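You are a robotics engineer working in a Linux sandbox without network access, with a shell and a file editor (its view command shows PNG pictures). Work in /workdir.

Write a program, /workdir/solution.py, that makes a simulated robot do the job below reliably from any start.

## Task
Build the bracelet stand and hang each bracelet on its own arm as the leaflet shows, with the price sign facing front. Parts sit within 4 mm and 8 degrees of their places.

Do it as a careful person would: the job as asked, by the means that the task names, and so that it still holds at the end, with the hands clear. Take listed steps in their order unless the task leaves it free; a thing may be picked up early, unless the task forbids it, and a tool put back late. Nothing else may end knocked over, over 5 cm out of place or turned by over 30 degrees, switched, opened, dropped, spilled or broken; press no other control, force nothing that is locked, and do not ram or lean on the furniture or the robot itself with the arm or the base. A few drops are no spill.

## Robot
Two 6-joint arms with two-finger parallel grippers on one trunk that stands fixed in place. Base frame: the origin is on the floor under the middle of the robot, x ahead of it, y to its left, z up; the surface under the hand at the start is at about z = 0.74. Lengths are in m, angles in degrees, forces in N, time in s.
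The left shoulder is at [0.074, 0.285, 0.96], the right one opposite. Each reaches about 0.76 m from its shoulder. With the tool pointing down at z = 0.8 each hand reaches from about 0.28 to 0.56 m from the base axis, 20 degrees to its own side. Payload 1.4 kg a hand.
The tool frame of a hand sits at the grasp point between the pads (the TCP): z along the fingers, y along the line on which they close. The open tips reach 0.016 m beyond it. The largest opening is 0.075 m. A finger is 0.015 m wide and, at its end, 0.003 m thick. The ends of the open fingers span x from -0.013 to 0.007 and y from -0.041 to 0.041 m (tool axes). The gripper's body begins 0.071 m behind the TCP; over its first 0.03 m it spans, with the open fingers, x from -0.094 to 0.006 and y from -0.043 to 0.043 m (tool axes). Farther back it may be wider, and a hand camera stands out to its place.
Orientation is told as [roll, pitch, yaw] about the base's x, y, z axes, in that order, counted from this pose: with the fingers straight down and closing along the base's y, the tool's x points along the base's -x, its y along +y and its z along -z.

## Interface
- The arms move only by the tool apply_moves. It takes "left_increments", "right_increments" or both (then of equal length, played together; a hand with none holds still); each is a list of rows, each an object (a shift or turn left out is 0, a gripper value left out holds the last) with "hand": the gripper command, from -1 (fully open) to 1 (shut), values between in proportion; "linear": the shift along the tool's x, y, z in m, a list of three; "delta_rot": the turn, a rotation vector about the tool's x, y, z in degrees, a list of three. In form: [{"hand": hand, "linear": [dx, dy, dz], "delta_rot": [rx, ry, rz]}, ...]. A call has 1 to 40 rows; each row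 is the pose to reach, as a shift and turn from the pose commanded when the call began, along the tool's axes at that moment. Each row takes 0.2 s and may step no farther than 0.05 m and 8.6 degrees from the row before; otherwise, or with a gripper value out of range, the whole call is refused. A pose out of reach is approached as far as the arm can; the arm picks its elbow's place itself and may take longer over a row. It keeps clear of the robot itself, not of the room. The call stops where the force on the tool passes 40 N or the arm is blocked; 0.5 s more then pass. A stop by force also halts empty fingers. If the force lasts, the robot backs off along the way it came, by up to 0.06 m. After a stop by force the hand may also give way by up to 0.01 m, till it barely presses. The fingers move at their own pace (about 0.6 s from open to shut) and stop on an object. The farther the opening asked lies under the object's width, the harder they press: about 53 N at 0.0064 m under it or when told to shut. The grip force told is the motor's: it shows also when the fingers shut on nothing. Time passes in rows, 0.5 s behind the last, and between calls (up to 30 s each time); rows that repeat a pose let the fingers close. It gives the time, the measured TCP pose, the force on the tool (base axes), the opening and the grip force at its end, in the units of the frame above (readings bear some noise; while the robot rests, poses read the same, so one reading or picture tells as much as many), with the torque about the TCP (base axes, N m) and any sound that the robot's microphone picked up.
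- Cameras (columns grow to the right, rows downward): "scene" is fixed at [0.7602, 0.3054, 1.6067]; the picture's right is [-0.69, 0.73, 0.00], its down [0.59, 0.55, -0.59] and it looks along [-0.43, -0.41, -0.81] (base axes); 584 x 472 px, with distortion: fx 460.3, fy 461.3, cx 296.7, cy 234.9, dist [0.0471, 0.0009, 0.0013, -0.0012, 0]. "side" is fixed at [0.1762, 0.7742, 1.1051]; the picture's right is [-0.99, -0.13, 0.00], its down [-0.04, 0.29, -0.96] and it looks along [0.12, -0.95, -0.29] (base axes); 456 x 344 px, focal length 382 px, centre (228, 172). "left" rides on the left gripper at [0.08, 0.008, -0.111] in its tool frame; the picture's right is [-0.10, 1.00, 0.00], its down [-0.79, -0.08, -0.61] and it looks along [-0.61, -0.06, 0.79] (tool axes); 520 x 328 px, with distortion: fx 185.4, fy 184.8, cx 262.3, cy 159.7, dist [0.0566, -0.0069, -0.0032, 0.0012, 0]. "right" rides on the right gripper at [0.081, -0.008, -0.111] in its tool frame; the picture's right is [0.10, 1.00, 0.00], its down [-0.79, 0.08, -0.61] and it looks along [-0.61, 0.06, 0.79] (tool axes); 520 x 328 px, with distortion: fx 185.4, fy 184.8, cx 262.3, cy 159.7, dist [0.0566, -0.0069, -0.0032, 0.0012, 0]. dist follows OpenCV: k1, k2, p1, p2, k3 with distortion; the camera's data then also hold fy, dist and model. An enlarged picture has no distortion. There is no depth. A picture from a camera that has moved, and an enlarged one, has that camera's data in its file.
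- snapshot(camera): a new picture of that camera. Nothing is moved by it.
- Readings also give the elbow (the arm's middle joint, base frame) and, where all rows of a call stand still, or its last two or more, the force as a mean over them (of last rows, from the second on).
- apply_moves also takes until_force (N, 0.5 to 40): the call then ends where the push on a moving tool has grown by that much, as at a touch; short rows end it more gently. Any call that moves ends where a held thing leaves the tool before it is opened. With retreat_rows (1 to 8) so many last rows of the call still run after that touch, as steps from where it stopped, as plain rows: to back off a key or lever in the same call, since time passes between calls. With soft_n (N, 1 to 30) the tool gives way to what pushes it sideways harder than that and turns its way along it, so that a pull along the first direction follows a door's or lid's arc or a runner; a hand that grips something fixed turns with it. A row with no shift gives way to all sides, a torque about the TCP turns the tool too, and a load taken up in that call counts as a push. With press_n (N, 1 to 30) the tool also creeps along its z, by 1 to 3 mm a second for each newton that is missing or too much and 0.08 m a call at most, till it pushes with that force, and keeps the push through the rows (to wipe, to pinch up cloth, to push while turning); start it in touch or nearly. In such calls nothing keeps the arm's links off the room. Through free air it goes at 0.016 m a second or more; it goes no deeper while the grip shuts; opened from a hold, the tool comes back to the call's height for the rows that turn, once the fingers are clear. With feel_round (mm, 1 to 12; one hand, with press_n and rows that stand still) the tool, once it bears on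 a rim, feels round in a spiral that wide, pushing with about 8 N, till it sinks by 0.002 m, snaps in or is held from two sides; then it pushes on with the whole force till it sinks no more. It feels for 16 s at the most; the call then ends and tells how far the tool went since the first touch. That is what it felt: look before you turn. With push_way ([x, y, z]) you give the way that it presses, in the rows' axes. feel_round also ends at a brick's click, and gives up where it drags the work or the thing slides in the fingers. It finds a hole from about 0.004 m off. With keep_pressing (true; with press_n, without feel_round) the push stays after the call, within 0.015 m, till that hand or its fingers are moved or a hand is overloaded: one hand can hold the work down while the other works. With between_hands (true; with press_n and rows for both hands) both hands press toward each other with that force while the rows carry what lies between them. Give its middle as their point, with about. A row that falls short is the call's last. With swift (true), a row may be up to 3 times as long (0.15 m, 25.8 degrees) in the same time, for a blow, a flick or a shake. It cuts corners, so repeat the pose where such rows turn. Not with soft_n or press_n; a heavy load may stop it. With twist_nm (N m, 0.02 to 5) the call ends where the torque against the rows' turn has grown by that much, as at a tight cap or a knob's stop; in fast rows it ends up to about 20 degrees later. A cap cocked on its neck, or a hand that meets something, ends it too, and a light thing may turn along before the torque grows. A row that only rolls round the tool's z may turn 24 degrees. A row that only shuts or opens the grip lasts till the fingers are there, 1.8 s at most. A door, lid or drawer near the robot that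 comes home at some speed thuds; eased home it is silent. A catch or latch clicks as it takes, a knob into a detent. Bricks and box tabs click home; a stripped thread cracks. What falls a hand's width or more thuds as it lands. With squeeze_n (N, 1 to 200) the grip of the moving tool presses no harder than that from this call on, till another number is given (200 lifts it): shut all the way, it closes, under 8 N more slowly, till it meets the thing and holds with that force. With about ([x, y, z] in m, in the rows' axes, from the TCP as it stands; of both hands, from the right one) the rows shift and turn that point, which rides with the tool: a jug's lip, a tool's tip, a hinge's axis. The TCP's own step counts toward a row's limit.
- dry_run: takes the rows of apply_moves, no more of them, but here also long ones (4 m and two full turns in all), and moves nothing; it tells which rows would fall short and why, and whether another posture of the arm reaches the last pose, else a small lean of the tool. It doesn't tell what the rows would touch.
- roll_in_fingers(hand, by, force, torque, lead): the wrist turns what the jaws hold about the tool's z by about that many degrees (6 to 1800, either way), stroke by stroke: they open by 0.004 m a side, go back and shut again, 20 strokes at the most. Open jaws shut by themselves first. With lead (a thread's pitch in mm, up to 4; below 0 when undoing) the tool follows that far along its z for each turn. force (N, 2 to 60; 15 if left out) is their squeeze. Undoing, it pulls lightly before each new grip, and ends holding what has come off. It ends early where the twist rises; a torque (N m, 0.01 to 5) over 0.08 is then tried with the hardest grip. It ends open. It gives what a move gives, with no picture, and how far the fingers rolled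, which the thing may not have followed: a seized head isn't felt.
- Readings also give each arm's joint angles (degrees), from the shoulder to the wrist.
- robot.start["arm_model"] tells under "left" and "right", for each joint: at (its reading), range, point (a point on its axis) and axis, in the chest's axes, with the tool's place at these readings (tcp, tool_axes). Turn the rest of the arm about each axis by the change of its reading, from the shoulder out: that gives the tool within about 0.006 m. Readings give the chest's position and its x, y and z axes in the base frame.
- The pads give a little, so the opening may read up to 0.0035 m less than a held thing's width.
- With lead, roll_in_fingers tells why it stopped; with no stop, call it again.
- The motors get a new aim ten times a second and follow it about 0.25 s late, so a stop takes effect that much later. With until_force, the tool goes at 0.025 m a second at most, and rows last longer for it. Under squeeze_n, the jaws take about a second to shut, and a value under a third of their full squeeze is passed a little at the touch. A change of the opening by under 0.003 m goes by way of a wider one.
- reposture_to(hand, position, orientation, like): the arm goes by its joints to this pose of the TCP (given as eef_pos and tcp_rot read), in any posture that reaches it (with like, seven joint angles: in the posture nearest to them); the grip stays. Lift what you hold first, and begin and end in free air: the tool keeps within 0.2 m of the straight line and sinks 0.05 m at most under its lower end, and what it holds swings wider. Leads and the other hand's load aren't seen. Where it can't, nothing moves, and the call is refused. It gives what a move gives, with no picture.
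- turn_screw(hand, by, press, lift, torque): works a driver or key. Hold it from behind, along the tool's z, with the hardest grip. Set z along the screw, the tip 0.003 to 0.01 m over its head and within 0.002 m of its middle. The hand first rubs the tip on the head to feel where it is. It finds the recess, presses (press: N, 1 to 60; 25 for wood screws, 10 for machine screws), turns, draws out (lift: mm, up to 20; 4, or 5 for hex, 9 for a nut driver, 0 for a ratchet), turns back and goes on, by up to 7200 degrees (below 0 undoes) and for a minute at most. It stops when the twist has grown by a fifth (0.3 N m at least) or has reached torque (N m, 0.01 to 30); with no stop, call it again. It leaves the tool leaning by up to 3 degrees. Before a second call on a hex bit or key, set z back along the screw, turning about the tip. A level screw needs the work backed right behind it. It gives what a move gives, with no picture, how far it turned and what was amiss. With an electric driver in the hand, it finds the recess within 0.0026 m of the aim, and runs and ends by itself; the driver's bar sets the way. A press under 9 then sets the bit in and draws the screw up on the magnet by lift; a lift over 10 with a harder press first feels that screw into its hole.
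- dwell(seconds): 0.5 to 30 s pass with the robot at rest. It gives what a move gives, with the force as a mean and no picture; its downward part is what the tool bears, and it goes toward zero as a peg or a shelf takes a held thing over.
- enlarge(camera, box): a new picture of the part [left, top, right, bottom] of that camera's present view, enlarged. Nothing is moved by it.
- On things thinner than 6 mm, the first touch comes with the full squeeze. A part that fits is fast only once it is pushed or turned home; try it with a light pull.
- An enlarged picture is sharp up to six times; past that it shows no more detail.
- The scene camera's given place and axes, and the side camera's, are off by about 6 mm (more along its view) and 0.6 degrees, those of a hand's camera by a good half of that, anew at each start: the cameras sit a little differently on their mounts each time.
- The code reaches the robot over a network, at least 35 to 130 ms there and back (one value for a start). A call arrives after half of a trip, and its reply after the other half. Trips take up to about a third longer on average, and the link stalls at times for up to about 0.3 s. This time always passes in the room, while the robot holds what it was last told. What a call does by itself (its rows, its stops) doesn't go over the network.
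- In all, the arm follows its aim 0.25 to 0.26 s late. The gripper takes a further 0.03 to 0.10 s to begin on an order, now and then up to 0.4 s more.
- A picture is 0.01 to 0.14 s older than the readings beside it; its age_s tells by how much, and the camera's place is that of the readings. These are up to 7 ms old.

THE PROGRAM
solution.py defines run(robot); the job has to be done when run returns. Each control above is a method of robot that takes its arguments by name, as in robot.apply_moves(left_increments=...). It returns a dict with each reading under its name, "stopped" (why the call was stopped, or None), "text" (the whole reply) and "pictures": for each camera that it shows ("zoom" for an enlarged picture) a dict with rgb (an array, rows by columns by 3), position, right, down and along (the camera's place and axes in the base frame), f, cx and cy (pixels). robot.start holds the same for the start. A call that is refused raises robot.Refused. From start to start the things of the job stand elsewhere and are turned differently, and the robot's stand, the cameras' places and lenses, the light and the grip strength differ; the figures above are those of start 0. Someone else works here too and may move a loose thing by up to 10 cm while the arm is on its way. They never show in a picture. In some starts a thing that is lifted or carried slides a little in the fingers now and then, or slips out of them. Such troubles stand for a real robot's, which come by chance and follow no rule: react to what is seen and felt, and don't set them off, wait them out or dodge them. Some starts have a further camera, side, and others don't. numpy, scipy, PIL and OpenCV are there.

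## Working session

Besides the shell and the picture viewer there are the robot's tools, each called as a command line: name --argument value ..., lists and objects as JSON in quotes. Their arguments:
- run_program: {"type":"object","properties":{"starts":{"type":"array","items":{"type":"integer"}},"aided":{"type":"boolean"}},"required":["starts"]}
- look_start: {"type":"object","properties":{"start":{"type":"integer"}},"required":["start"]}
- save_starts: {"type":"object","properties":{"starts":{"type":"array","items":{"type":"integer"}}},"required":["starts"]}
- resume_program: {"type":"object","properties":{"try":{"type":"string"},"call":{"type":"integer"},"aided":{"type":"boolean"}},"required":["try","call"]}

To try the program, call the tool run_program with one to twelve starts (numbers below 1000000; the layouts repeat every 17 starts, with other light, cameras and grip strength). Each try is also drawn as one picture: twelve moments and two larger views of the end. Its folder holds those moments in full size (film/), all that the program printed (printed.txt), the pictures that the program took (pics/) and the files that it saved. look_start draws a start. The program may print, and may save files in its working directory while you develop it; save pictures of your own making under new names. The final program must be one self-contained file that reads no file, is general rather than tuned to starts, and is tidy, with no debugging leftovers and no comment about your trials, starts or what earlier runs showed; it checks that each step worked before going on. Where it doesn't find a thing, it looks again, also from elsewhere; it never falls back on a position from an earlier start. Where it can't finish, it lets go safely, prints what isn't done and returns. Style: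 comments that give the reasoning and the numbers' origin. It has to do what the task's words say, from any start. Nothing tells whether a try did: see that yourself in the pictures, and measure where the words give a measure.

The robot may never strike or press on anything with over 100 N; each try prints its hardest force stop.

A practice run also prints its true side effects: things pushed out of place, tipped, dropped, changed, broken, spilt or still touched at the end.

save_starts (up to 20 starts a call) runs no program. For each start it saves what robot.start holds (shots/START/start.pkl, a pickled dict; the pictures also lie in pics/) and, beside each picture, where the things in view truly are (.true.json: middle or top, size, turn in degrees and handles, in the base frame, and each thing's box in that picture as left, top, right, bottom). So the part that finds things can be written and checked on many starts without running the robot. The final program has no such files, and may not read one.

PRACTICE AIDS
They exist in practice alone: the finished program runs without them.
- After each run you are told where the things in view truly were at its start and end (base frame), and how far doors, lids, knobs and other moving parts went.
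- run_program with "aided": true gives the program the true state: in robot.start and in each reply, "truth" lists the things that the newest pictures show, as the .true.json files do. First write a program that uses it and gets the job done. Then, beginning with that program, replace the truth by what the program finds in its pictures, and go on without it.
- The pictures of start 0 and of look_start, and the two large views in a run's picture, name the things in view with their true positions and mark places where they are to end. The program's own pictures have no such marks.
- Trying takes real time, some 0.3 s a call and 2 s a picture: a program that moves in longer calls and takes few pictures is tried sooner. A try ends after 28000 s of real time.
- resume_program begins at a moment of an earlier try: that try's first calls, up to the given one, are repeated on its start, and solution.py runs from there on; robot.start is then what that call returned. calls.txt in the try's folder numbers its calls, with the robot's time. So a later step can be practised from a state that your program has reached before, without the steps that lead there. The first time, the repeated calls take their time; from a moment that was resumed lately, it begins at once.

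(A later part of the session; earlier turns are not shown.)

run_program --starts '[71,72,73,76,77,78,80,81,82,84]' --aided true

```text
start 71: the program ran to its end; ended at 367 s after 149 calls; force stops 0; side effects: none; picture: runs/036_start71/film.png
truly, at the start (base frame, m): stand base middle [0.349, -0.124, 0.753], turned -96.0 degrees; short post middle [0.666, -0.325, 0.785], turned -137.0 degrees; linen bracelet bar middle [0.399, 0.131, 0.756], turned -90.0 degrees; medium post middle [0.469, -0.301, 0.818], turned -97.0 degrees; linen bracelet bar middle [0.452, 0.212, 0.756], turned 92.0 degrees; tall post middle [0.451, -0.44, 0.846], turned -97.0 degrees; linen bracelet bar middle [0.517, 0.218, 0.756], turned -88.0 degrees; red stone bracelet middle [0.258, -0.402, 0.786], turned -87.0 degrees; orange stone bracelet middle [0.268, 0.095, 0.786], turned -81.0 degrees; green stone bracelet middle [0.259, 0.149, 0.786], turned -81.0 degrees; black stone bracelet middle [0.252, -0.292, 0.786], turned -87.0 degrees; blue stone bracelet middle [0.255, -0.347, 0.786], turned -87.0 degrees; pink stone bracelet middle [0.278, 0.038, 0.786], turned -81.0 degrees; bracelet price sign middle [0.397, -0.322, 0.779], turned -97.0 degrees; ring cone middle [0.595, -0.289, 0.776], turned -143.0 degrees; bracelet holder middle [0.268, 0.094, 0.754], turned -81.0 degrees
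truly, at the end (base frame, m): stand base middle [0.349, -0.124, 0.753], turned -96.0 degrees; short post middle [0.666, -0.325, 0.785], turned -137.0 degrees; linen bracelet bar middle [0.399, 0.131, 0.756], turned -90.0 degrees; medium post middle [0.469, -0.301, 0.818], turned -97.0 degrees; linen bracelet bar middle [0.453, -0.134, 0.946], turned 85.0 degrees; tall post middle [0.453, -0.134, 0.848], turned -95.0 degrees; linen bracelet bar middle [0.585, 0.048, 0.756], turned 83.0 degrees; red stone bracelet middle [0.258, -0.402, 0.786], turned -87.0 degrees; orange stone bracelet middle [0.268, 0.095, 0.786], turned -81.0 degrees; green stone bracelet middle [0.259, 0.149, 0.786], turned -81.0 degrees; black stone bracelet middle [0.252, -0.292, 0.786], turned -87.0 degrees; blue stone bracelet middle [0.255, -0.347, 0.786], turned -87.0 degrees; pink stone bracelet middle [0.278, 0.038, 0.786], turned -81.0 degrees; bracelet price sign middle [0.397, -0.322, 0.779], turned -97.0 degrees; ring cone middle [0.595, -0.289, 0.776], turned -143.0 degrees; bracelet holder middle [0.255, -0.349, 0.754], turned -87.0 degrees

tall:40 [c94 p16 the held thing left the tool] bar:31 | calls 149 cpu 25 real 352

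start 72: the program ran to its end; ended at 396 s after 165 calls; force stops 0; side effects: none; picture: runs/036_start72/film.png
truly, at the start (base frame, m): stand base middle [0.373, -0.04, 0.753], turned -98.0 degrees; short post middle [0.592, -0.12, 0.785], turned 94.0 degrees; linen bracelet bar middle [0.423, 0.193, 0.756], turned -88.0 degrees; medium post middle [0.553, -0.27, 0.818], turned -103.0 degrees; linen bracelet bar middle [0.492, 0.222, 0.756], turned -82.0 degrees; tall post middle [0.521, -0.407, 0.846], turned -103.0 degrees; linen bracelet bar middle [0.591, 0.087, 0.756], turned -88.0 degrees; red stone bracelet middle [0.336, -0.367, 0.786], turned -68.0 degrees; orange stone bracelet middle [0.319, 0.223, 0.786], turned -70.0 degrees; green stone bracelet middle [0.3, 0.275, 0.786], turned -70.0 degrees; black stone bracelet middle [0.294, -0.265, 0.786], turned -68.0 degrees; blue stone bracelet middle [0.315, -0.316, 0.786], turned -68.0 degrees; pink stone bracelet middle [0.338, 0.169, 0.786], turned -70.0 degrees; bracelet price sign middle [0.48, -0.284, 0.779], turned -103.0 degrees; ring cone middle [0.64, -0.279, 0.776], turned 77.0 degrees; bracelet holder middle [0.319, 0.222, 0.754], turned -70.0 degrees
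truly, at the end (base frame, m): stand base middle [0.373, -0.04, 0.753], turned -98.0 degrees; short post middle [0.653, -0.153, 0.752], turned 59.0 degrees; linen bracelet bar middle [0.423, 0.193, 0.756], turned -88.0 degrees; medium post middle [0.553, -0.27, 0.818], turned -103.0 degrees; linen bracelet bar middle [0.477, -0.055, 0.946], turned -98.0 degrees; tall post middle [0.477, -0.055, 0.848], turned -98.0 degrees; linen bracelet bar middle [0.606, -0.043, 0.756], turned -96.0 degrees; red stone bracelet middle [0.336, -0.367, 0.786], turned -68.0 degrees; orange stone bracelet middle [0.319, 0.223, 0.786], turned -70.0 degrees; green stone bracelet middle [0.3, 0.275, 0.786], turned -70.0 degrees; black stone bracelet middle [0.294, -0.265, 0.786], turned -68.0 degrees; blue stone bracelet middle [0.315, -0.316, 0.786], turned -68.0 degrees; pink stone bracelet middle [0.338, 0.169, 0.786], turned -70.0 degrees; bracelet price sign middle [0.48, -0.284, 0.779], turned -103.0 degrees; ring cone middle [0.64, -0.279, 0.776], turned 77.0 degrees; bracelet holder middle [0.316, -0.317, 0.754], turned -68.0 degrees

tall:42 [c93 p21 the held thing left the tool] bar:42 | calls 165 cpu 28 real 375

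start 73: the program ran to its end; ended at 462 s after 192 calls; force stops 0; side effects: none; picture: runs/036_start73/film.png
truly, at the start (base frame, m): stand base middle [0.476, -0.159, 0.753], turned -83.0 degrees; short post middle [0.46, -0.317, 0.785], turned -179.0 degrees; linen bracelet bar middle [0.45, 0.086, 0.756], turned -97.0 degrees; medium post middle [0.59, -0.361, 0.818], turned -86.0 degrees; linen bracelet bar middle [0.534, 0.106, 0.756], turned -88.0 degrees; tall post middle [0.601, -0.501, 0.846], turned -86.0 degrees; linen bracelet bar middle [0.617, 0.105, 0.756], turned -89.0 degrees; red stone bracelet middle [0.353, -0.43, 0.786], turned -108.0 degrees; orange stone bracelet middle [0.336, 0.08, 0.786], turned -70.0 degrees; green stone bracelet middle [0.317, 0.132, 0.786], turned -70.0 degrees; black stone bracelet middle [0.386, -0.326, 0.786], turned -108.0 degrees; blue stone bracelet middle [0.37, -0.378, 0.786], turned -108.0 degrees; pink stone bracelet middle [0.356, 0.026, 0.786], turned -70.0 degrees; bracelet price sign middle [0.525, -0.396, 0.779], turned -86.0 degrees; ring cone middle [0.635, -0.418, 0.776], turned 85.0 degrees; bracelet holder middle [0.369, -0.379, 0.754], turned -108.0 degrees
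truly, at the end (base frame, m): stand base middle [0.476, -0.159, 0.753], turned -83.0 degrees; short post middle [0.46, -0.317, 0.785], turned -179.0 degrees; linen bracelet bar middle [0.45, 0.086, 0.756], turned -97.0 degrees; medium post middle [0.59, -0.361, 0.818], turned -86.0 degrees; linen bracelet bar middle [0.58, -0.146, 0.946], turned -83.0 degrees; tall post middle [0.58, -0.146, 0.848], turned -83.0 degrees; linen bracelet bar middle [0.481, -0.158, 0.782], turned 50.0 degrees; red stone bracelet middle [0.353, -0.43, 0.786], turned -108.0 degrees; orange stone bracelet middle [0.336, 0.08, 0.786], turned -70.0 degrees; green stone bracelet middle [0.317, 0.132, 0.786], turned -70.0 degrees; black stone bracelet middle [0.386, -0.326, 0.786], turned -108.0 degrees; blue stone bracelet middle [0.37, -0.378, 0.786], turned -108.0 degrees; pink stone bracelet middle [0.356, 0.026, 0.786], turned -70.0 degrees; bracelet price sign middle [0.525, -0.396, 0.779], turned -86.0 degrees; ring cone middle [0.635, -0.418, 0.776], turned 85.0 degrees; bracelet holder middle [0.369, -0.379, 0.754], turned -108.0 degrees

tall:43 [c110 p26 the held thing left the tool] bar:54 | calls 192 cpu 28 real 438

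start 76: the program ran to its end; ended at 418 s after 166 calls; force stops 0; side effects: none; picture: runs/036_start76/film.png
truly, at the start (base frame, m): stand base middle [0.466, -0.098, 0.753], turned -88.0 degrees; short post middle [0.725, -0.495, 0.785], turned 77.0 degrees; linen bracelet bar middle [0.452, 0.151, 0.756], turned -96.0 degrees; medium post middle [0.536, -0.337, 0.818], turned -79.0 degrees; linen bracelet bar middle [0.529, 0.113, 0.756], turned -80.0 degrees; tall post middle [0.562, -0.475, 0.846], turned -79.0 degrees; linen bracelet bar middle [0.606, 0.169, 0.756], turned 85.0 degrees; red stone bracelet middle [0.361, -0.369, 0.786], turned -96.0 degrees; orange stone bracelet middle [0.352, 0.178, 0.786], turned -91.0 degrees; green stone bracelet middle [0.352, 0.233, 0.786], turned -91.0 degrees; black stone bracelet middle [0.374, -0.26, 0.786], turned -96.0 degrees; blue stone bracelet middle [0.368, -0.315, 0.786], turned -96.0 degrees; pink stone bracelet middle [0.351, 0.12, 0.786], turned -91.0 degrees; bracelet price sign middle [0.475, -0.379, 0.779], turned -79.0 degrees; ring cone middle [0.652, -0.372, 0.776], turned -80.0 degrees; bracelet holder middle [0.352, 0.176, 0.754], turned -91.0 degrees
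truly, at the end (base frame, m): stand base middle [0.466, -0.098, 0.753], turned -88.0 degrees; short post middle [0.725, -0.495, 0.785], turned 77.0 degrees; linen bracelet bar middle [0.452, 0.151, 0.756], turned -96.0 degrees; medium post middle [0.536, -0.337, 0.818], turned -79.0 degrees; linen bracelet bar middle [0.529, 0.113, 0.756], turned -80.0 degrees; tall post middle [0.571, -0.095, 0.848], turned -179.0 degrees; linen bracelet bar middle [0.606, 0.169, 0.756], turned 85.0 degrees; red stone bracelet middle [0.361, -0.371, 0.786], turned -96.0 degrees; orange stone bracelet middle [0.352, 0.178, 0.786], turned -91.0 degrees; green stone bracelet middle [0.352, 0.233, 0.786], turned -91.0 degrees; black stone bracelet middle [0.373, -0.261, 0.786], turned -96.0 degrees; blue stone bracelet middle [0.367, -0.316, 0.786], turned -96.0 degrees; pink stone bracelet middle [0.351, 0.12, 0.786], turned -91.0 degrees; bracelet price sign middle [0.475, -0.379, 0.779], turned -79.0 degrees; ring cone middle [0.652, -0.372, 0.776], turned -80.0 degrees; bracelet holder middle [0.367, -0.316, 0.754], turned -96.0 degrees

[c52 p4 the held thing left the tool] [c52 p4 the tall post has not been found] tall:53 | calls 166 cpu 24 real 364

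start 77: the program ran to its end; ended at 297 s after 109 calls; force stops 0; side effects: none; picture: runs/036_start77/film.png
truly, at the start (base frame, m): stand base middle [0.388, -0.011, 0.753], turned -79.0 degrees; short post middle [0.426, -0.277, 0.785], turned 124.0 degrees; linen bracelet bar middle [0.426, 0.267, 0.756], turned -93.0 degrees; medium post middle [0.604, -0.212, 0.818], turned -108.0 degrees; linen bracelet bar middle [0.497, 0.271, 0.756], turned -101.0 degrees; tall post middle [0.561, -0.345, 0.846], turned -108.0 degrees; linen bracelet bar middle [0.591, 0.128, 0.756], turned 79.0 degrees; red stone bracelet middle [0.307, -0.32, 0.786], turned -69.0 degrees; orange stone bracelet middle [0.331, 0.227, 0.786], turned -96.0 degrees; green stone bracelet middle [0.337, 0.282, 0.786], turned -96.0 degrees; black stone bracelet middle [0.267, -0.217, 0.786], turned -69.0 degrees; blue stone bracelet middle [0.287, -0.269, 0.786], turned -69.0 degrees; pink stone bracelet middle [0.325, 0.17, 0.786], turned -96.0 degrees; bracelet price sign middle [0.53, -0.219, 0.779], turned -108.0 degrees; ring cone middle [0.394, -0.374, 0.776], turned -26.0 degrees; bracelet holder middle [0.331, 0.226, 0.754], turned -96.0 degrees
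truly, at the end (base frame, m): stand base middle [0.388, -0.011, 0.753], turned -79.0 degrees; short post middle [0.344, -0.019, 0.793], turned 101.0 degrees; linen bracelet bar middle [0.426, 0.267, 0.756], turned -93.0 degrees; medium post middle [0.604, -0.212, 0.818], turned -108.0 degrees; linen bracelet bar middle [0.497, 0.271, 0.756], turned -101.0 degrees; tall post middle [0.561, -0.345, 0.846], turned -108.0 degrees; linen bracelet bar middle [0.591, 0.128, 0.756], turned 79.0 degrees; red stone bracelet middle [0.307, -0.32, 0.786], turned -69.0 degrees; orange stone bracelet middle [0.331, 0.227, 0.786], turned -96.0 degrees; green stone bracelet middle [0.337, 0.282, 0.786], turned -96.0 degrees; black stone bracelet middle [0.267, -0.217, 0.786], turned -69.0 degrees; blue stone bracelet middle [0.287, -0.269, 0.786], turned -69.0 degrees; pink stone bracelet middle [0.325, 0.17, 0.786], turned -96.0 degrees; bracelet price sign middle [0.53, -0.219, 0.779], turned -108.0 degrees; ring cone middle [0.394, -0.374, 0.776], turned -26.0 degrees; bracelet holder middle [0.288, -0.27, 0.754], turned -69.0 degrees

[c56 p6 the held thing left the tool] short:25 | calls 109 cpu 20 real 253

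start 78: the program ran to its end; ended at 429 s after 161 calls; force stops 0; side effects: none; picture: runs/036_start78/film.png
truly, at the start (base frame, m): stand base middle [0.423, -0.02, 0.753], turned -86.0 degrees; short post middle [0.25, -0.251, 0.785], turned -147.0 degrees; linen bracelet bar middle [0.397, 0.252, 0.756], turned -84.0 degrees; medium post middle [0.54, -0.276, 0.818], turned -113.0 degrees; linen bracelet bar middle [0.466, 0.242, 0.756], turned -84.0 degrees; tall post middle [0.485, -0.404, 0.846], turned -113.0 degrees; linen bracelet bar middle [0.552, 0.208, 0.756], turned 70.0 degrees; red stone bracelet middle [0.325, -0.304, 0.786], turned -89.0 degrees; orange stone bracelet middle [0.28, 0.235, 0.786], turned -98.0 degrees; green stone bracelet middle [0.288, 0.289, 0.786], turned -98.0 degrees; black stone bracelet middle [0.324, -0.194, 0.786], turned -89.0 degrees; blue stone bracelet middle [0.325, -0.249, 0.786], turned -89.0 degrees; pink stone bracelet middle [0.272, 0.178, 0.786], turned -98.0 degrees; bracelet price sign middle [0.466, -0.276, 0.779], turned -113.0 degrees; ring cone middle [0.441, -0.231, 0.776], turned 105.0 degrees; bracelet holder middle [0.28, 0.233, 0.754], turned -98.0 degrees
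truly, at the end (base frame, m): stand base middle [0.423, -0.02, 0.753], turned -86.0 degrees; short post middle [0.25, -0.251, 0.785], turned -147.0 degrees; linen bracelet bar middle [0.397, 0.252, 0.756], turned -84.0 degrees; medium post middle [0.453, -0.018, 0.82], turned 4.0 degrees; linen bracelet bar middle [0.466, 0.242, 0.756], turned -84.0 degrees; tall post middle [0.485, -0.404, 0.846], turned -113.0 degrees; linen bracelet bar middle [0.552, 0.208, 0.756], turned 70.0 degrees; red stone bracelet middle [0.325, -0.304, 0.786], turned -89.0 degrees; orange stone bracelet middle [0.28, 0.235, 0.786], turned -98.0 degrees; green stone bracelet middle [0.288, 0.289, 0.786], turned -98.0 degrees; black stone bracelet middle [0.324, -0.194, 0.786], turned -89.0 degrees; blue stone bracelet middle [0.325, -0.249, 0.786], turned -89.0 degrees; pink stone bracelet middle [0.272, 0.178, 0.786], turned -98.0 degrees; bracelet price sign middle [0.466, -0.276, 0.779], turned -113.0 degrees; ring cone middle [0.441, -0.231, 0.776], turned 105.0 degrees; bracelet holder middle [0.325, -0.251, 0.754], turned -89.0 degrees

[c53 p4 the held thing left the tool] [c53 p4 the medium post has not been found] medium:52 | calls 161 cpu 23 real 374

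start 80: the program ran to its end; ended at 619 s after 214 calls; force stops 0; side effects: none; picture: runs/036_start80/film.png
truly, at the start (base frame, m): stand base middle [0.418, -0.097, 0.753], turned -86.0 degrees; short post middle [0.75, -0.299, 0.785], turned 102.0 degrees; linen bracelet bar middle [0.488, 0.134, 0.756], turned -101.0 degrees; medium post middle [0.543, -0.28, 0.818], turned -81.0 degrees; linen bracelet bar middle [0.449, 0.31, 0.756], turned -175.0 degrees; tall post middle [0.565, -0.419, 0.846], turned -81.0 degrees; linen bracelet bar middle [0.603, 0.119, 0.756], turned -93.0 degrees; red stone bracelet middle [0.313, -0.401, 0.786], turned -91.0 degrees; orange stone bracelet middle [0.334, 0.145, 0.786], turned -105.0 degrees; green stone bracelet middle [0.348, 0.198, 0.786], turned -105.0 degrees; black stone bracelet middle [0.315, -0.291, 0.786], turned -91.0 degrees; blue stone bracelet middle [0.314, -0.346, 0.786], turned -91.0 degrees; pink stone bracelet middle [0.318, 0.089, 0.786], turned -105.0 degrees; bracelet price sign middle [0.48, -0.321, 0.779], turned -81.0 degrees; ring cone middle [0.484, -0.525, 0.776], turned -177.0 degrees; bracelet holder middle [0.333, 0.144, 0.754], turned -105.0 degrees
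truly, at the end (base frame, m): stand base middle [0.418, -0.097, 0.753], turned -86.0 degrees; short post middle [0.75, -0.299, 0.785], turned 102.0 degrees; linen bracelet bar middle [0.488, 0.134, 0.756], turned -101.0 degrees; medium post middle [0.543, -0.28, 0.818], turned -81.0 degrees; linen bracelet bar middle [0.449, 0.31, 0.756], turned -175.0 degrees; tall post middle [0.565, -0.419, 0.846], turned -81.0 degrees; linen bracelet bar middle [0.603, 0.119, 0.756], turned -93.0 degrees; red stone bracelet middle [0.313, -0.401, 0.786], turned -91.0 degrees; orange stone bracelet middle [0.334, 0.145, 0.786], turned -105.0 degrees; green stone bracelet middle [0.348, 0.198, 0.786], turned -105.0 degrees; black stone bracelet middle [0.315, -0.291, 0.786], turned -91.0 degrees; blue stone bracelet middle [0.314, -0.346, 0.786], turned -91.0 degrees; pink stone bracelet middle [0.318, 0.089, 0.786], turned -105.0 degrees; bracelet price sign middle [0.48, -0.321, 0.779], turned -81.0 degrees; ring cone middle [0.47, -0.365, 0.8], turned 175.0 degrees; bracelet holder middle [0.314, -0.347, 0.754], turned -91.0 degrees

[c51 p4 the held thing left the tool] [c51 p4 the cone has not been found] [c80 p5 right arm: no free way] [c105 p5 right arm: no free way] [c132 p5 the right arm would meet the robot's body] [c158 p5 right arm: no free way] [c186 p5 right arm: no free way] | calls 214 cpu 68 real 498

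start 81: the program ran to its end; ended at 366 s after 148 calls; force stops 0; side effects: none; picture: runs/036_start81/film.png
truly, at the start (base frame, m): stand base middle [0.327, -0.083, 0.753], turned 88.0 degrees; short post middle [0.357, -0.271, 0.785], turned -35.0 degrees; linen bracelet bar middle [0.521, -0.009, 0.756], turned -91.0 degrees; medium post middle [0.517, -0.264, 0.818], turned -99.0 degrees; linen bracelet bar middle [0.422, 0.247, 0.756], turned 77.0 degrees; tall post middle [0.495, -0.403, 0.846], turned -99.0 degrees; linen bracelet bar middle [0.518, 0.2, 0.756], turned -103.0 degrees; red stone bracelet middle [0.284, -0.378, 0.786], turned -84.0 degrees; orange stone bracelet middle [0.296, 0.202, 0.786], turned -93.0 degrees; green stone bracelet middle [0.298, 0.257, 0.786], turned -93.0 degrees; black stone bracelet middle [0.272, -0.269, 0.786], turned -84.0 degrees; blue stone bracelet middle [0.278, -0.324, 0.786], turned -84.0 degrees; pink stone bracelet middle [0.293, 0.144, 0.786], turned -93.0 degrees; bracelet price sign middle [0.445, -0.283, 0.779], turned -99.0 degrees; ring cone middle [0.193, -0.32, 0.776], turned 113.0 degrees; bracelet holder middle [0.296, 0.2, 0.754], turned -93.0 degrees
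truly, at the end (base frame, m): stand base middle [0.327, -0.083, 0.753], turned 88.0 degrees; short post middle [0.357, -0.271, 0.785], turned -35.0 degrees; linen bracelet bar middle [0.521, -0.009, 0.756], turned -91.0 degrees; medium post middle [0.517, -0.264, 0.818], turned -99.0 degrees; linen bracelet bar middle [0.422, 0.247, 0.756], turned 77.0 degrees; tall post middle [0.495, -0.403, 0.846], turned -99.0 degrees; linen bracelet bar middle [0.518, 0.2, 0.756], turned -103.0 degrees; red stone bracelet middle [0.284, -0.378, 0.786], turned -84.0 degrees; orange stone bracelet middle [0.296, 0.202, 0.786], turned -93.0 degrees; green stone bracelet middle [0.298, 0.257, 0.786], turned -93.0 degrees; black stone bracelet middle [0.272, -0.269, 0.786], turned -84.0 degrees; blue stone bracelet middle [0.278, -0.324, 0.786], turned -84.0 degrees; pink stone bracelet middle [0.293, 0.144, 0.786], turned -93.0 degrees; bracelet price sign middle [0.445, -0.283, 0.779], turned -99.0 degrees; ring cone middle [0.438, -0.033, 0.79], turned -102.0 degrees; bracelet holder middle [0.278, -0.325, 0.754], turned -84.0 degrees

[c60 p7 the held thing left the tool] [c60 p7 the cone has not been found] cone:32 | calls 148 cpu 28 real 320

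start 82: the program ran to its end; ended at 622 s after 257 calls; force stops 0; side effects: none; picture: runs/036_start82/film.png
truly, at the start (base frame, m): stand base middle [0.428, 0.013, 0.753], turned -91.0 degrees; short post middle [0.289, -0.167, 0.785], turned 82.0 degrees; linen bracelet bar middle [0.479, 0.239, 0.756], turned -76.0 degrees; medium post middle [0.699, -0.146, 0.818], turned -91.0 degrees; linen bracelet bar middle [0.587, 0.237, 0.756], turned 105.0 degrees; tall post middle [0.697, -0.286, 0.846], turned -91.0 degrees; linen bracelet bar middle [0.521, 0.391, 0.756], turned -170.0 degrees; red stone bracelet middle [0.379, -0.33, 0.786], turned -106.0 degrees; orange stone bracelet middle [0.356, 0.222, 0.786], turned -111.0 degrees; green stone bracelet middle [0.375, 0.273, 0.786], turned -111.0 degrees; black stone bracelet middle [0.41, -0.225, 0.786], turned -106.0 degrees; blue stone bracelet middle [0.394, -0.278, 0.786], turned -106.0 degrees; pink stone bracelet middle [0.335, 0.168, 0.786], turned -111.0 degrees; bracelet price sign middle [0.63, -0.175, 0.779], turned -91.0 degrees; ring cone middle [0.464, -0.152, 0.776], turned -134.0 degrees; bracelet holder middle [0.355, 0.221, 0.754], turned -111.0 degrees
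truly, at the end (base frame, m): stand base middle [0.428, 0.013, 0.753], turned -91.0 degrees; short post middle [0.289, -0.167, 0.785], turned 82.0 degrees; linen bracelet bar middle [0.479, 0.239, 0.756], turned -76.0 degrees; medium post middle [0.699, -0.146, 0.818], turned -91.0 degrees; linen bracelet bar middle [0.533, 0.008, 0.946], turned 89.0 degrees; tall post middle [0.533, 0.009, 0.848], turned -91.0 degrees; linen bracelet bar middle [0.521, 0.391, 0.756], turned -170.0 degrees; red stone bracelet middle [0.379, -0.33, 0.786], turned -106.0 degrees; orange stone bracelet middle [0.356, 0.224, 0.786], turned -112.0 degrees; green stone bracelet middle [0.376, 0.274, 0.786], turned -111.0 degrees; black stone bracelet middle [0.41, -0.225, 0.786], turned -106.0 degrees; blue stone bracelet middle [0.394, -0.278, 0.786], turned -106.0 degrees; pink stone bracelet middle [0.532, -0.044, 0.933], turned -92.0 degrees; bracelet price sign middle [0.631, -0.175, 0.779], turned -91.0 degrees; ring cone middle [0.464, -0.152, 0.776], turned -134.0 degrees; bracelet holder middle [0.394, -0.279, 0.754], turned -106.0 degrees

tall:50 bar:54 [c156 p39 the held thing left the tool] [c156 p39 the pink has not been found] pink:41 | calls 257 cpu 53 real 591

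start 84: the program ran to its end; ended at 635 s after 246 calls; force stops 0; side effects: none; picture: runs/036_start84/film.png
truly, at the start (base frame, m): stand base middle [0.533, -0.117, 0.753], turned -94.0 degrees; short post middle [0.34, -0.202, 0.785], turned -34.0 degrees; linen bracelet bar middle [0.5, 0.184, 0.756], turned -90.0 degrees; medium post middle [0.623, -0.303, 0.818], turned -70.0 degrees; linen bracelet bar middle [0.569, 0.151, 0.756], turned -84.0 degrees; tall post middle [0.671, -0.435, 0.846], turned -70.0 degrees; linen bracelet bar middle [0.641, 0.103, 0.756], turned -89.0 degrees; red stone bracelet middle [0.452, -0.386, 0.786], turned -74.0 degrees; orange stone bracelet middle [0.384, 0.116, 0.786], turned -107.0 degrees; green stone bracelet middle [0.401, 0.168, 0.786], turned -107.0 degrees; black stone bracelet middle [0.42, -0.281, 0.786], turned -74.0 degrees; blue stone bracelet middle [0.436, -0.333, 0.786], turned -74.0 degrees; pink stone bracelet middle [0.367, 0.061, 0.786], turned -107.0 degrees; bracelet price sign middle [0.57, -0.355, 0.779], turned -70.0 degrees; ring cone middle [0.336, -0.435, 0.776], turned 98.0 degrees; bracelet holder middle [0.384, 0.115, 0.754], turned -107.0 degrees
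truly, at the end (base frame, m): stand base middle [0.533, -0.117, 0.753], turned -94.0 degrees; short post middle [0.34, -0.202, 0.785], turned -34.0 degrees; linen bracelet bar middle [0.5, 0.184, 0.756], turned -90.0 degrees; medium post middle [0.623, -0.303, 0.818], turned -70.0 degrees; linen bracelet bar middle [0.567, 0.151, 0.756], turned -89.0 degrees; tall post middle [0.637, -0.123, 0.848], turned -93.0 degrees; linen bracelet bar middle [0.638, -0.122, 0.946], turned 87.0 degrees; red stone bracelet middle [0.452, -0.386, 0.786], turned -74.0 degrees; orange stone bracelet middle [0.384, 0.116, 0.786], turned -107.0 degrees; green stone bracelet middle [0.401, 0.168, 0.786], turned -107.0 degrees; black stone bracelet middle [0.42, -0.281, 0.786], turned -74.0 degrees; blue stone bracelet middle [0.641, -0.067, 0.934], turned 91.0 degrees; pink stone bracelet middle [0.367, 0.061, 0.786], turned -107.0 degrees; bracelet price sign middle [0.57, -0.355, 0.779], turned -70.0 degrees; ring cone middle [0.336, -0.435, 0.776], turned 98.0 degrees; bracelet holder middle [0.436, -0.335, 0.754], turned -74.0 degrees

tall:36 bar:58 [c147 p40 the held thing left the tool] [c147 p40 the blue has not been found] blue:31 | calls 246 cpu 156 real 679
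```

```bash
cd /workdir; awk '/^DROP/{f=1} f' runs/036_start80/log.txt | grep -v "dry_run" | cut -c1-150 | head -40; for s in 71 72 73; do awk '/^DROP/{f=1} f' runs/036_start$s/log.txt | grep "DROP\|seek\|no roll" | cut -c1-150; done; awk '/^DROP/{f=1} f' runs/036_start84/log.txt | grep "DROP\|seek\|^pick\|^hang\|^take" | cut -c1-150
```

```text
DROP at [ 460.4 -366.8  892.3] [ 0.1 -0.1  1. ]
  >> 49 apply_moves ['heard: thud']
Trying again: the held thing left the tool
RECOVER 51 the held thing left the tool
checkpoint 51 t 134.0
checkpoint 51 t 134.0
Trying again: the cone has not been found
RECOVER 51 the cone has not been found
checkpoint 51 t 134.0
   seek cone 0.59 [ 451.2 -362.   794.2] False
go_and_see c78 t210 cpu19 right cone
  p5 c80 right f191  +2/4
   seek cone 0.73 [323.6 144.3 745.5] False
checkpoint 80 t 220.1
pick c80 t220 cpu26 right cost 4.8 at [-12.9  -0.   28.4] cone
Trying again: right arm: no free way
RECOVER 80 right arm: no free way
checkpoint 80 t 220.1
checkpoint 105 t 301.6
pick c105 t302 cpu34 right cost 4.9 at [-9.3  0.  30.1] cone
Trying again: right arm: no free way
RECOVER 105 right arm: no free way
checkpoint 105 t 301.6
checkpoint 131 t 378.7
pick c131 t379 cpu41 right cost 4.4 at [-11.3   0.   29.3] cone
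Trying again: the right arm would meet the robot's body
RECOVER 132 the right arm would meet the robot's body
checkpoint 132 t 378.7
   seek cone 0.78 [320.4 145.5 746. ] True
checkpoint 158 t 453.4
pick c158 t453 cpu49 right cost 4.7 at [-7.   0.  30.7] cone
Trying again: right arm: no free way
RECOVER 158 right arm: no free way
checkpoint 158 t 453.4
checkpoint 186 t 535.5
pick c186 t536 cpu58 right cost 4.6 at [-8.  -0.  30.5] cone
Trying again: right arm: no free way
RECOVER 186 right arm: no free way
checkpoint 186 t 535.5
checkpoint 214 t 618.8
DROP at [512.9 147.8 971.2] [-1.  -0.   0.2]
   seek bar 0.87 [589.4  51.3 756.5] False
DROP at [ 524.1   -6.7 1016.4] [-0.1 -0.   1. ]
   seek bar 0.94 [620.7 -33.4 756.5] False
   seek short post 0.91 [ 630.3 -121.   752. ] False
DROP at [ 476.3 -174.7  930.4] [-0.  -0.9  0.5]
   seek bar 0.92 [ 473.3 -160.8  781.5] False
DROP at [605.3  43.5 957.8] [-0.8 -0.   0.7]
   seek blue 0.96 [643.2 107.  745.4] False
pick c176 t452 cpu150 left cost 15.4 at [  1.6 -32.8  16.7] blue
hang c186 t505 cpu151 left cost 2.8 at [  4.1 -32.5  20.5] blue
   seek blue 0.95 [652.2 -75.3 934.2] True
```

View /workdir/runs/036_start80/film.png

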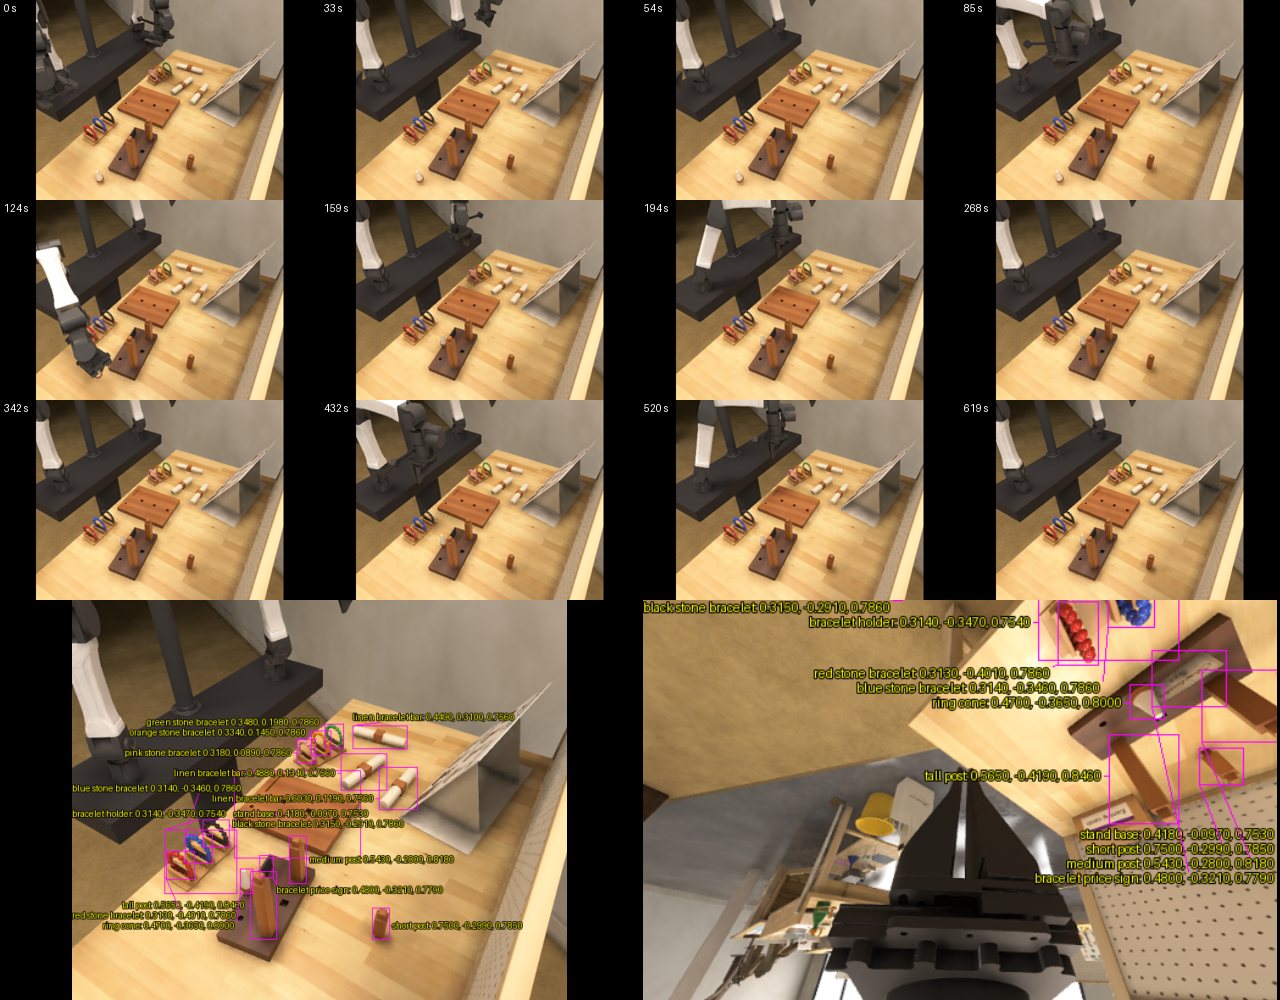

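```bash
cd /workdir; ls src dev runs | head -150; wc -l src/*.py; cat dev/mk.sh; cat dev/build.py
```

```text
dev:
__pycache__
build.py
col.pkl
dbg.py
dims.py
dm.py
ed.py
err14.pkl
exp1.py
exp10.py
exp11.py
exp2.py
exp3.py
exp4.py
exp5.py
exp6.py
exp7.py
exp8.py
exp9.py
fake.py
feas.py
harness.py
ins.py
kin.py
mk.sh
mon.sh
mont.py
old_h_job.txt
pk.py
sol.py
t1.py
t10.py
t11.py
t12.py
t13.py
t14.py
t15.py
t16.py
t17.py
t18.py
t19.py
t2.py
t20.py
t21.py
t22.py
t23.py
t24.py
t25.py
t26.py
t27.py
t28.py
t29.py
t3.py
t30.py
t31.py
t32.py
t33.py
t34.py
t35.py
t36.py
t37.py
t38.py
t39.py
t4.py
t40.py
t41.py
t42.py
t43.py
t44.py
t45.py
t46.py
t47.py
t48.py
t5.py
t50.py
t51.py
t52.py
t53.py
t6.py
t7.py
t8.py
t9.py
truths.py
vis.py

runs:
002_start1
003_start2
004_start9
005_start14
006_start0
007_start0
008_start0
008_start1
008_start10
008_start11
008_start2
008_start3
008_start4
008_start5
008_start6
008_start7
008_start8
008_start9
009_start12
009_start13
009_start14
009_start15
009_start16
011_start34
012_start3
013_start3
014_start3
015_start3
016_start4
017_start4
018_start3
018_start4
019_start10
019_start3
019_start4
019_start9
020_start3
020_start9
021_start3
021_start4
021_start9
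022_start2
022_start4
022_start9
023_start2
023_start9
024_start4
025_start0
025_start3
025_start4
025_start9
026_start0
026_start3
026_start4
026_start9
027_start17
027_start18
027_start19
027_start22
027_start23
027_start24
027_start25
027_start26
   226 src/a_geometry.py
   334 src/b_shapes.py
   495 src/c_world.py
   171 src/d_finding.py
   289 src/e_moving.py
   153 src/f_looking.py
   244 src/g_planning.py
   351 src/h_skills.py
   276 src/i_job.py
  2539 total
#!/bin/bash
# usage: mk.sh exp   -> solution.py = src + harness + exp
cd /workdir; python dev/build.py; cat dev/sol.py dev/harness.py dev/$1.py > solution.py; python -m py_compile solution.py
import glob,sys
def build(out='/workdir/dev/sol.py',upto='z'):
    s=''.join(open(f).read() for f in sorted(glob.glob('/workdir/src/[a-z]_*.py')) if f.split('/')[-1][0]<=upto)
    open(out,'w').write(s)
if __name__=='__main__': build(*sys.argv[1:])
```

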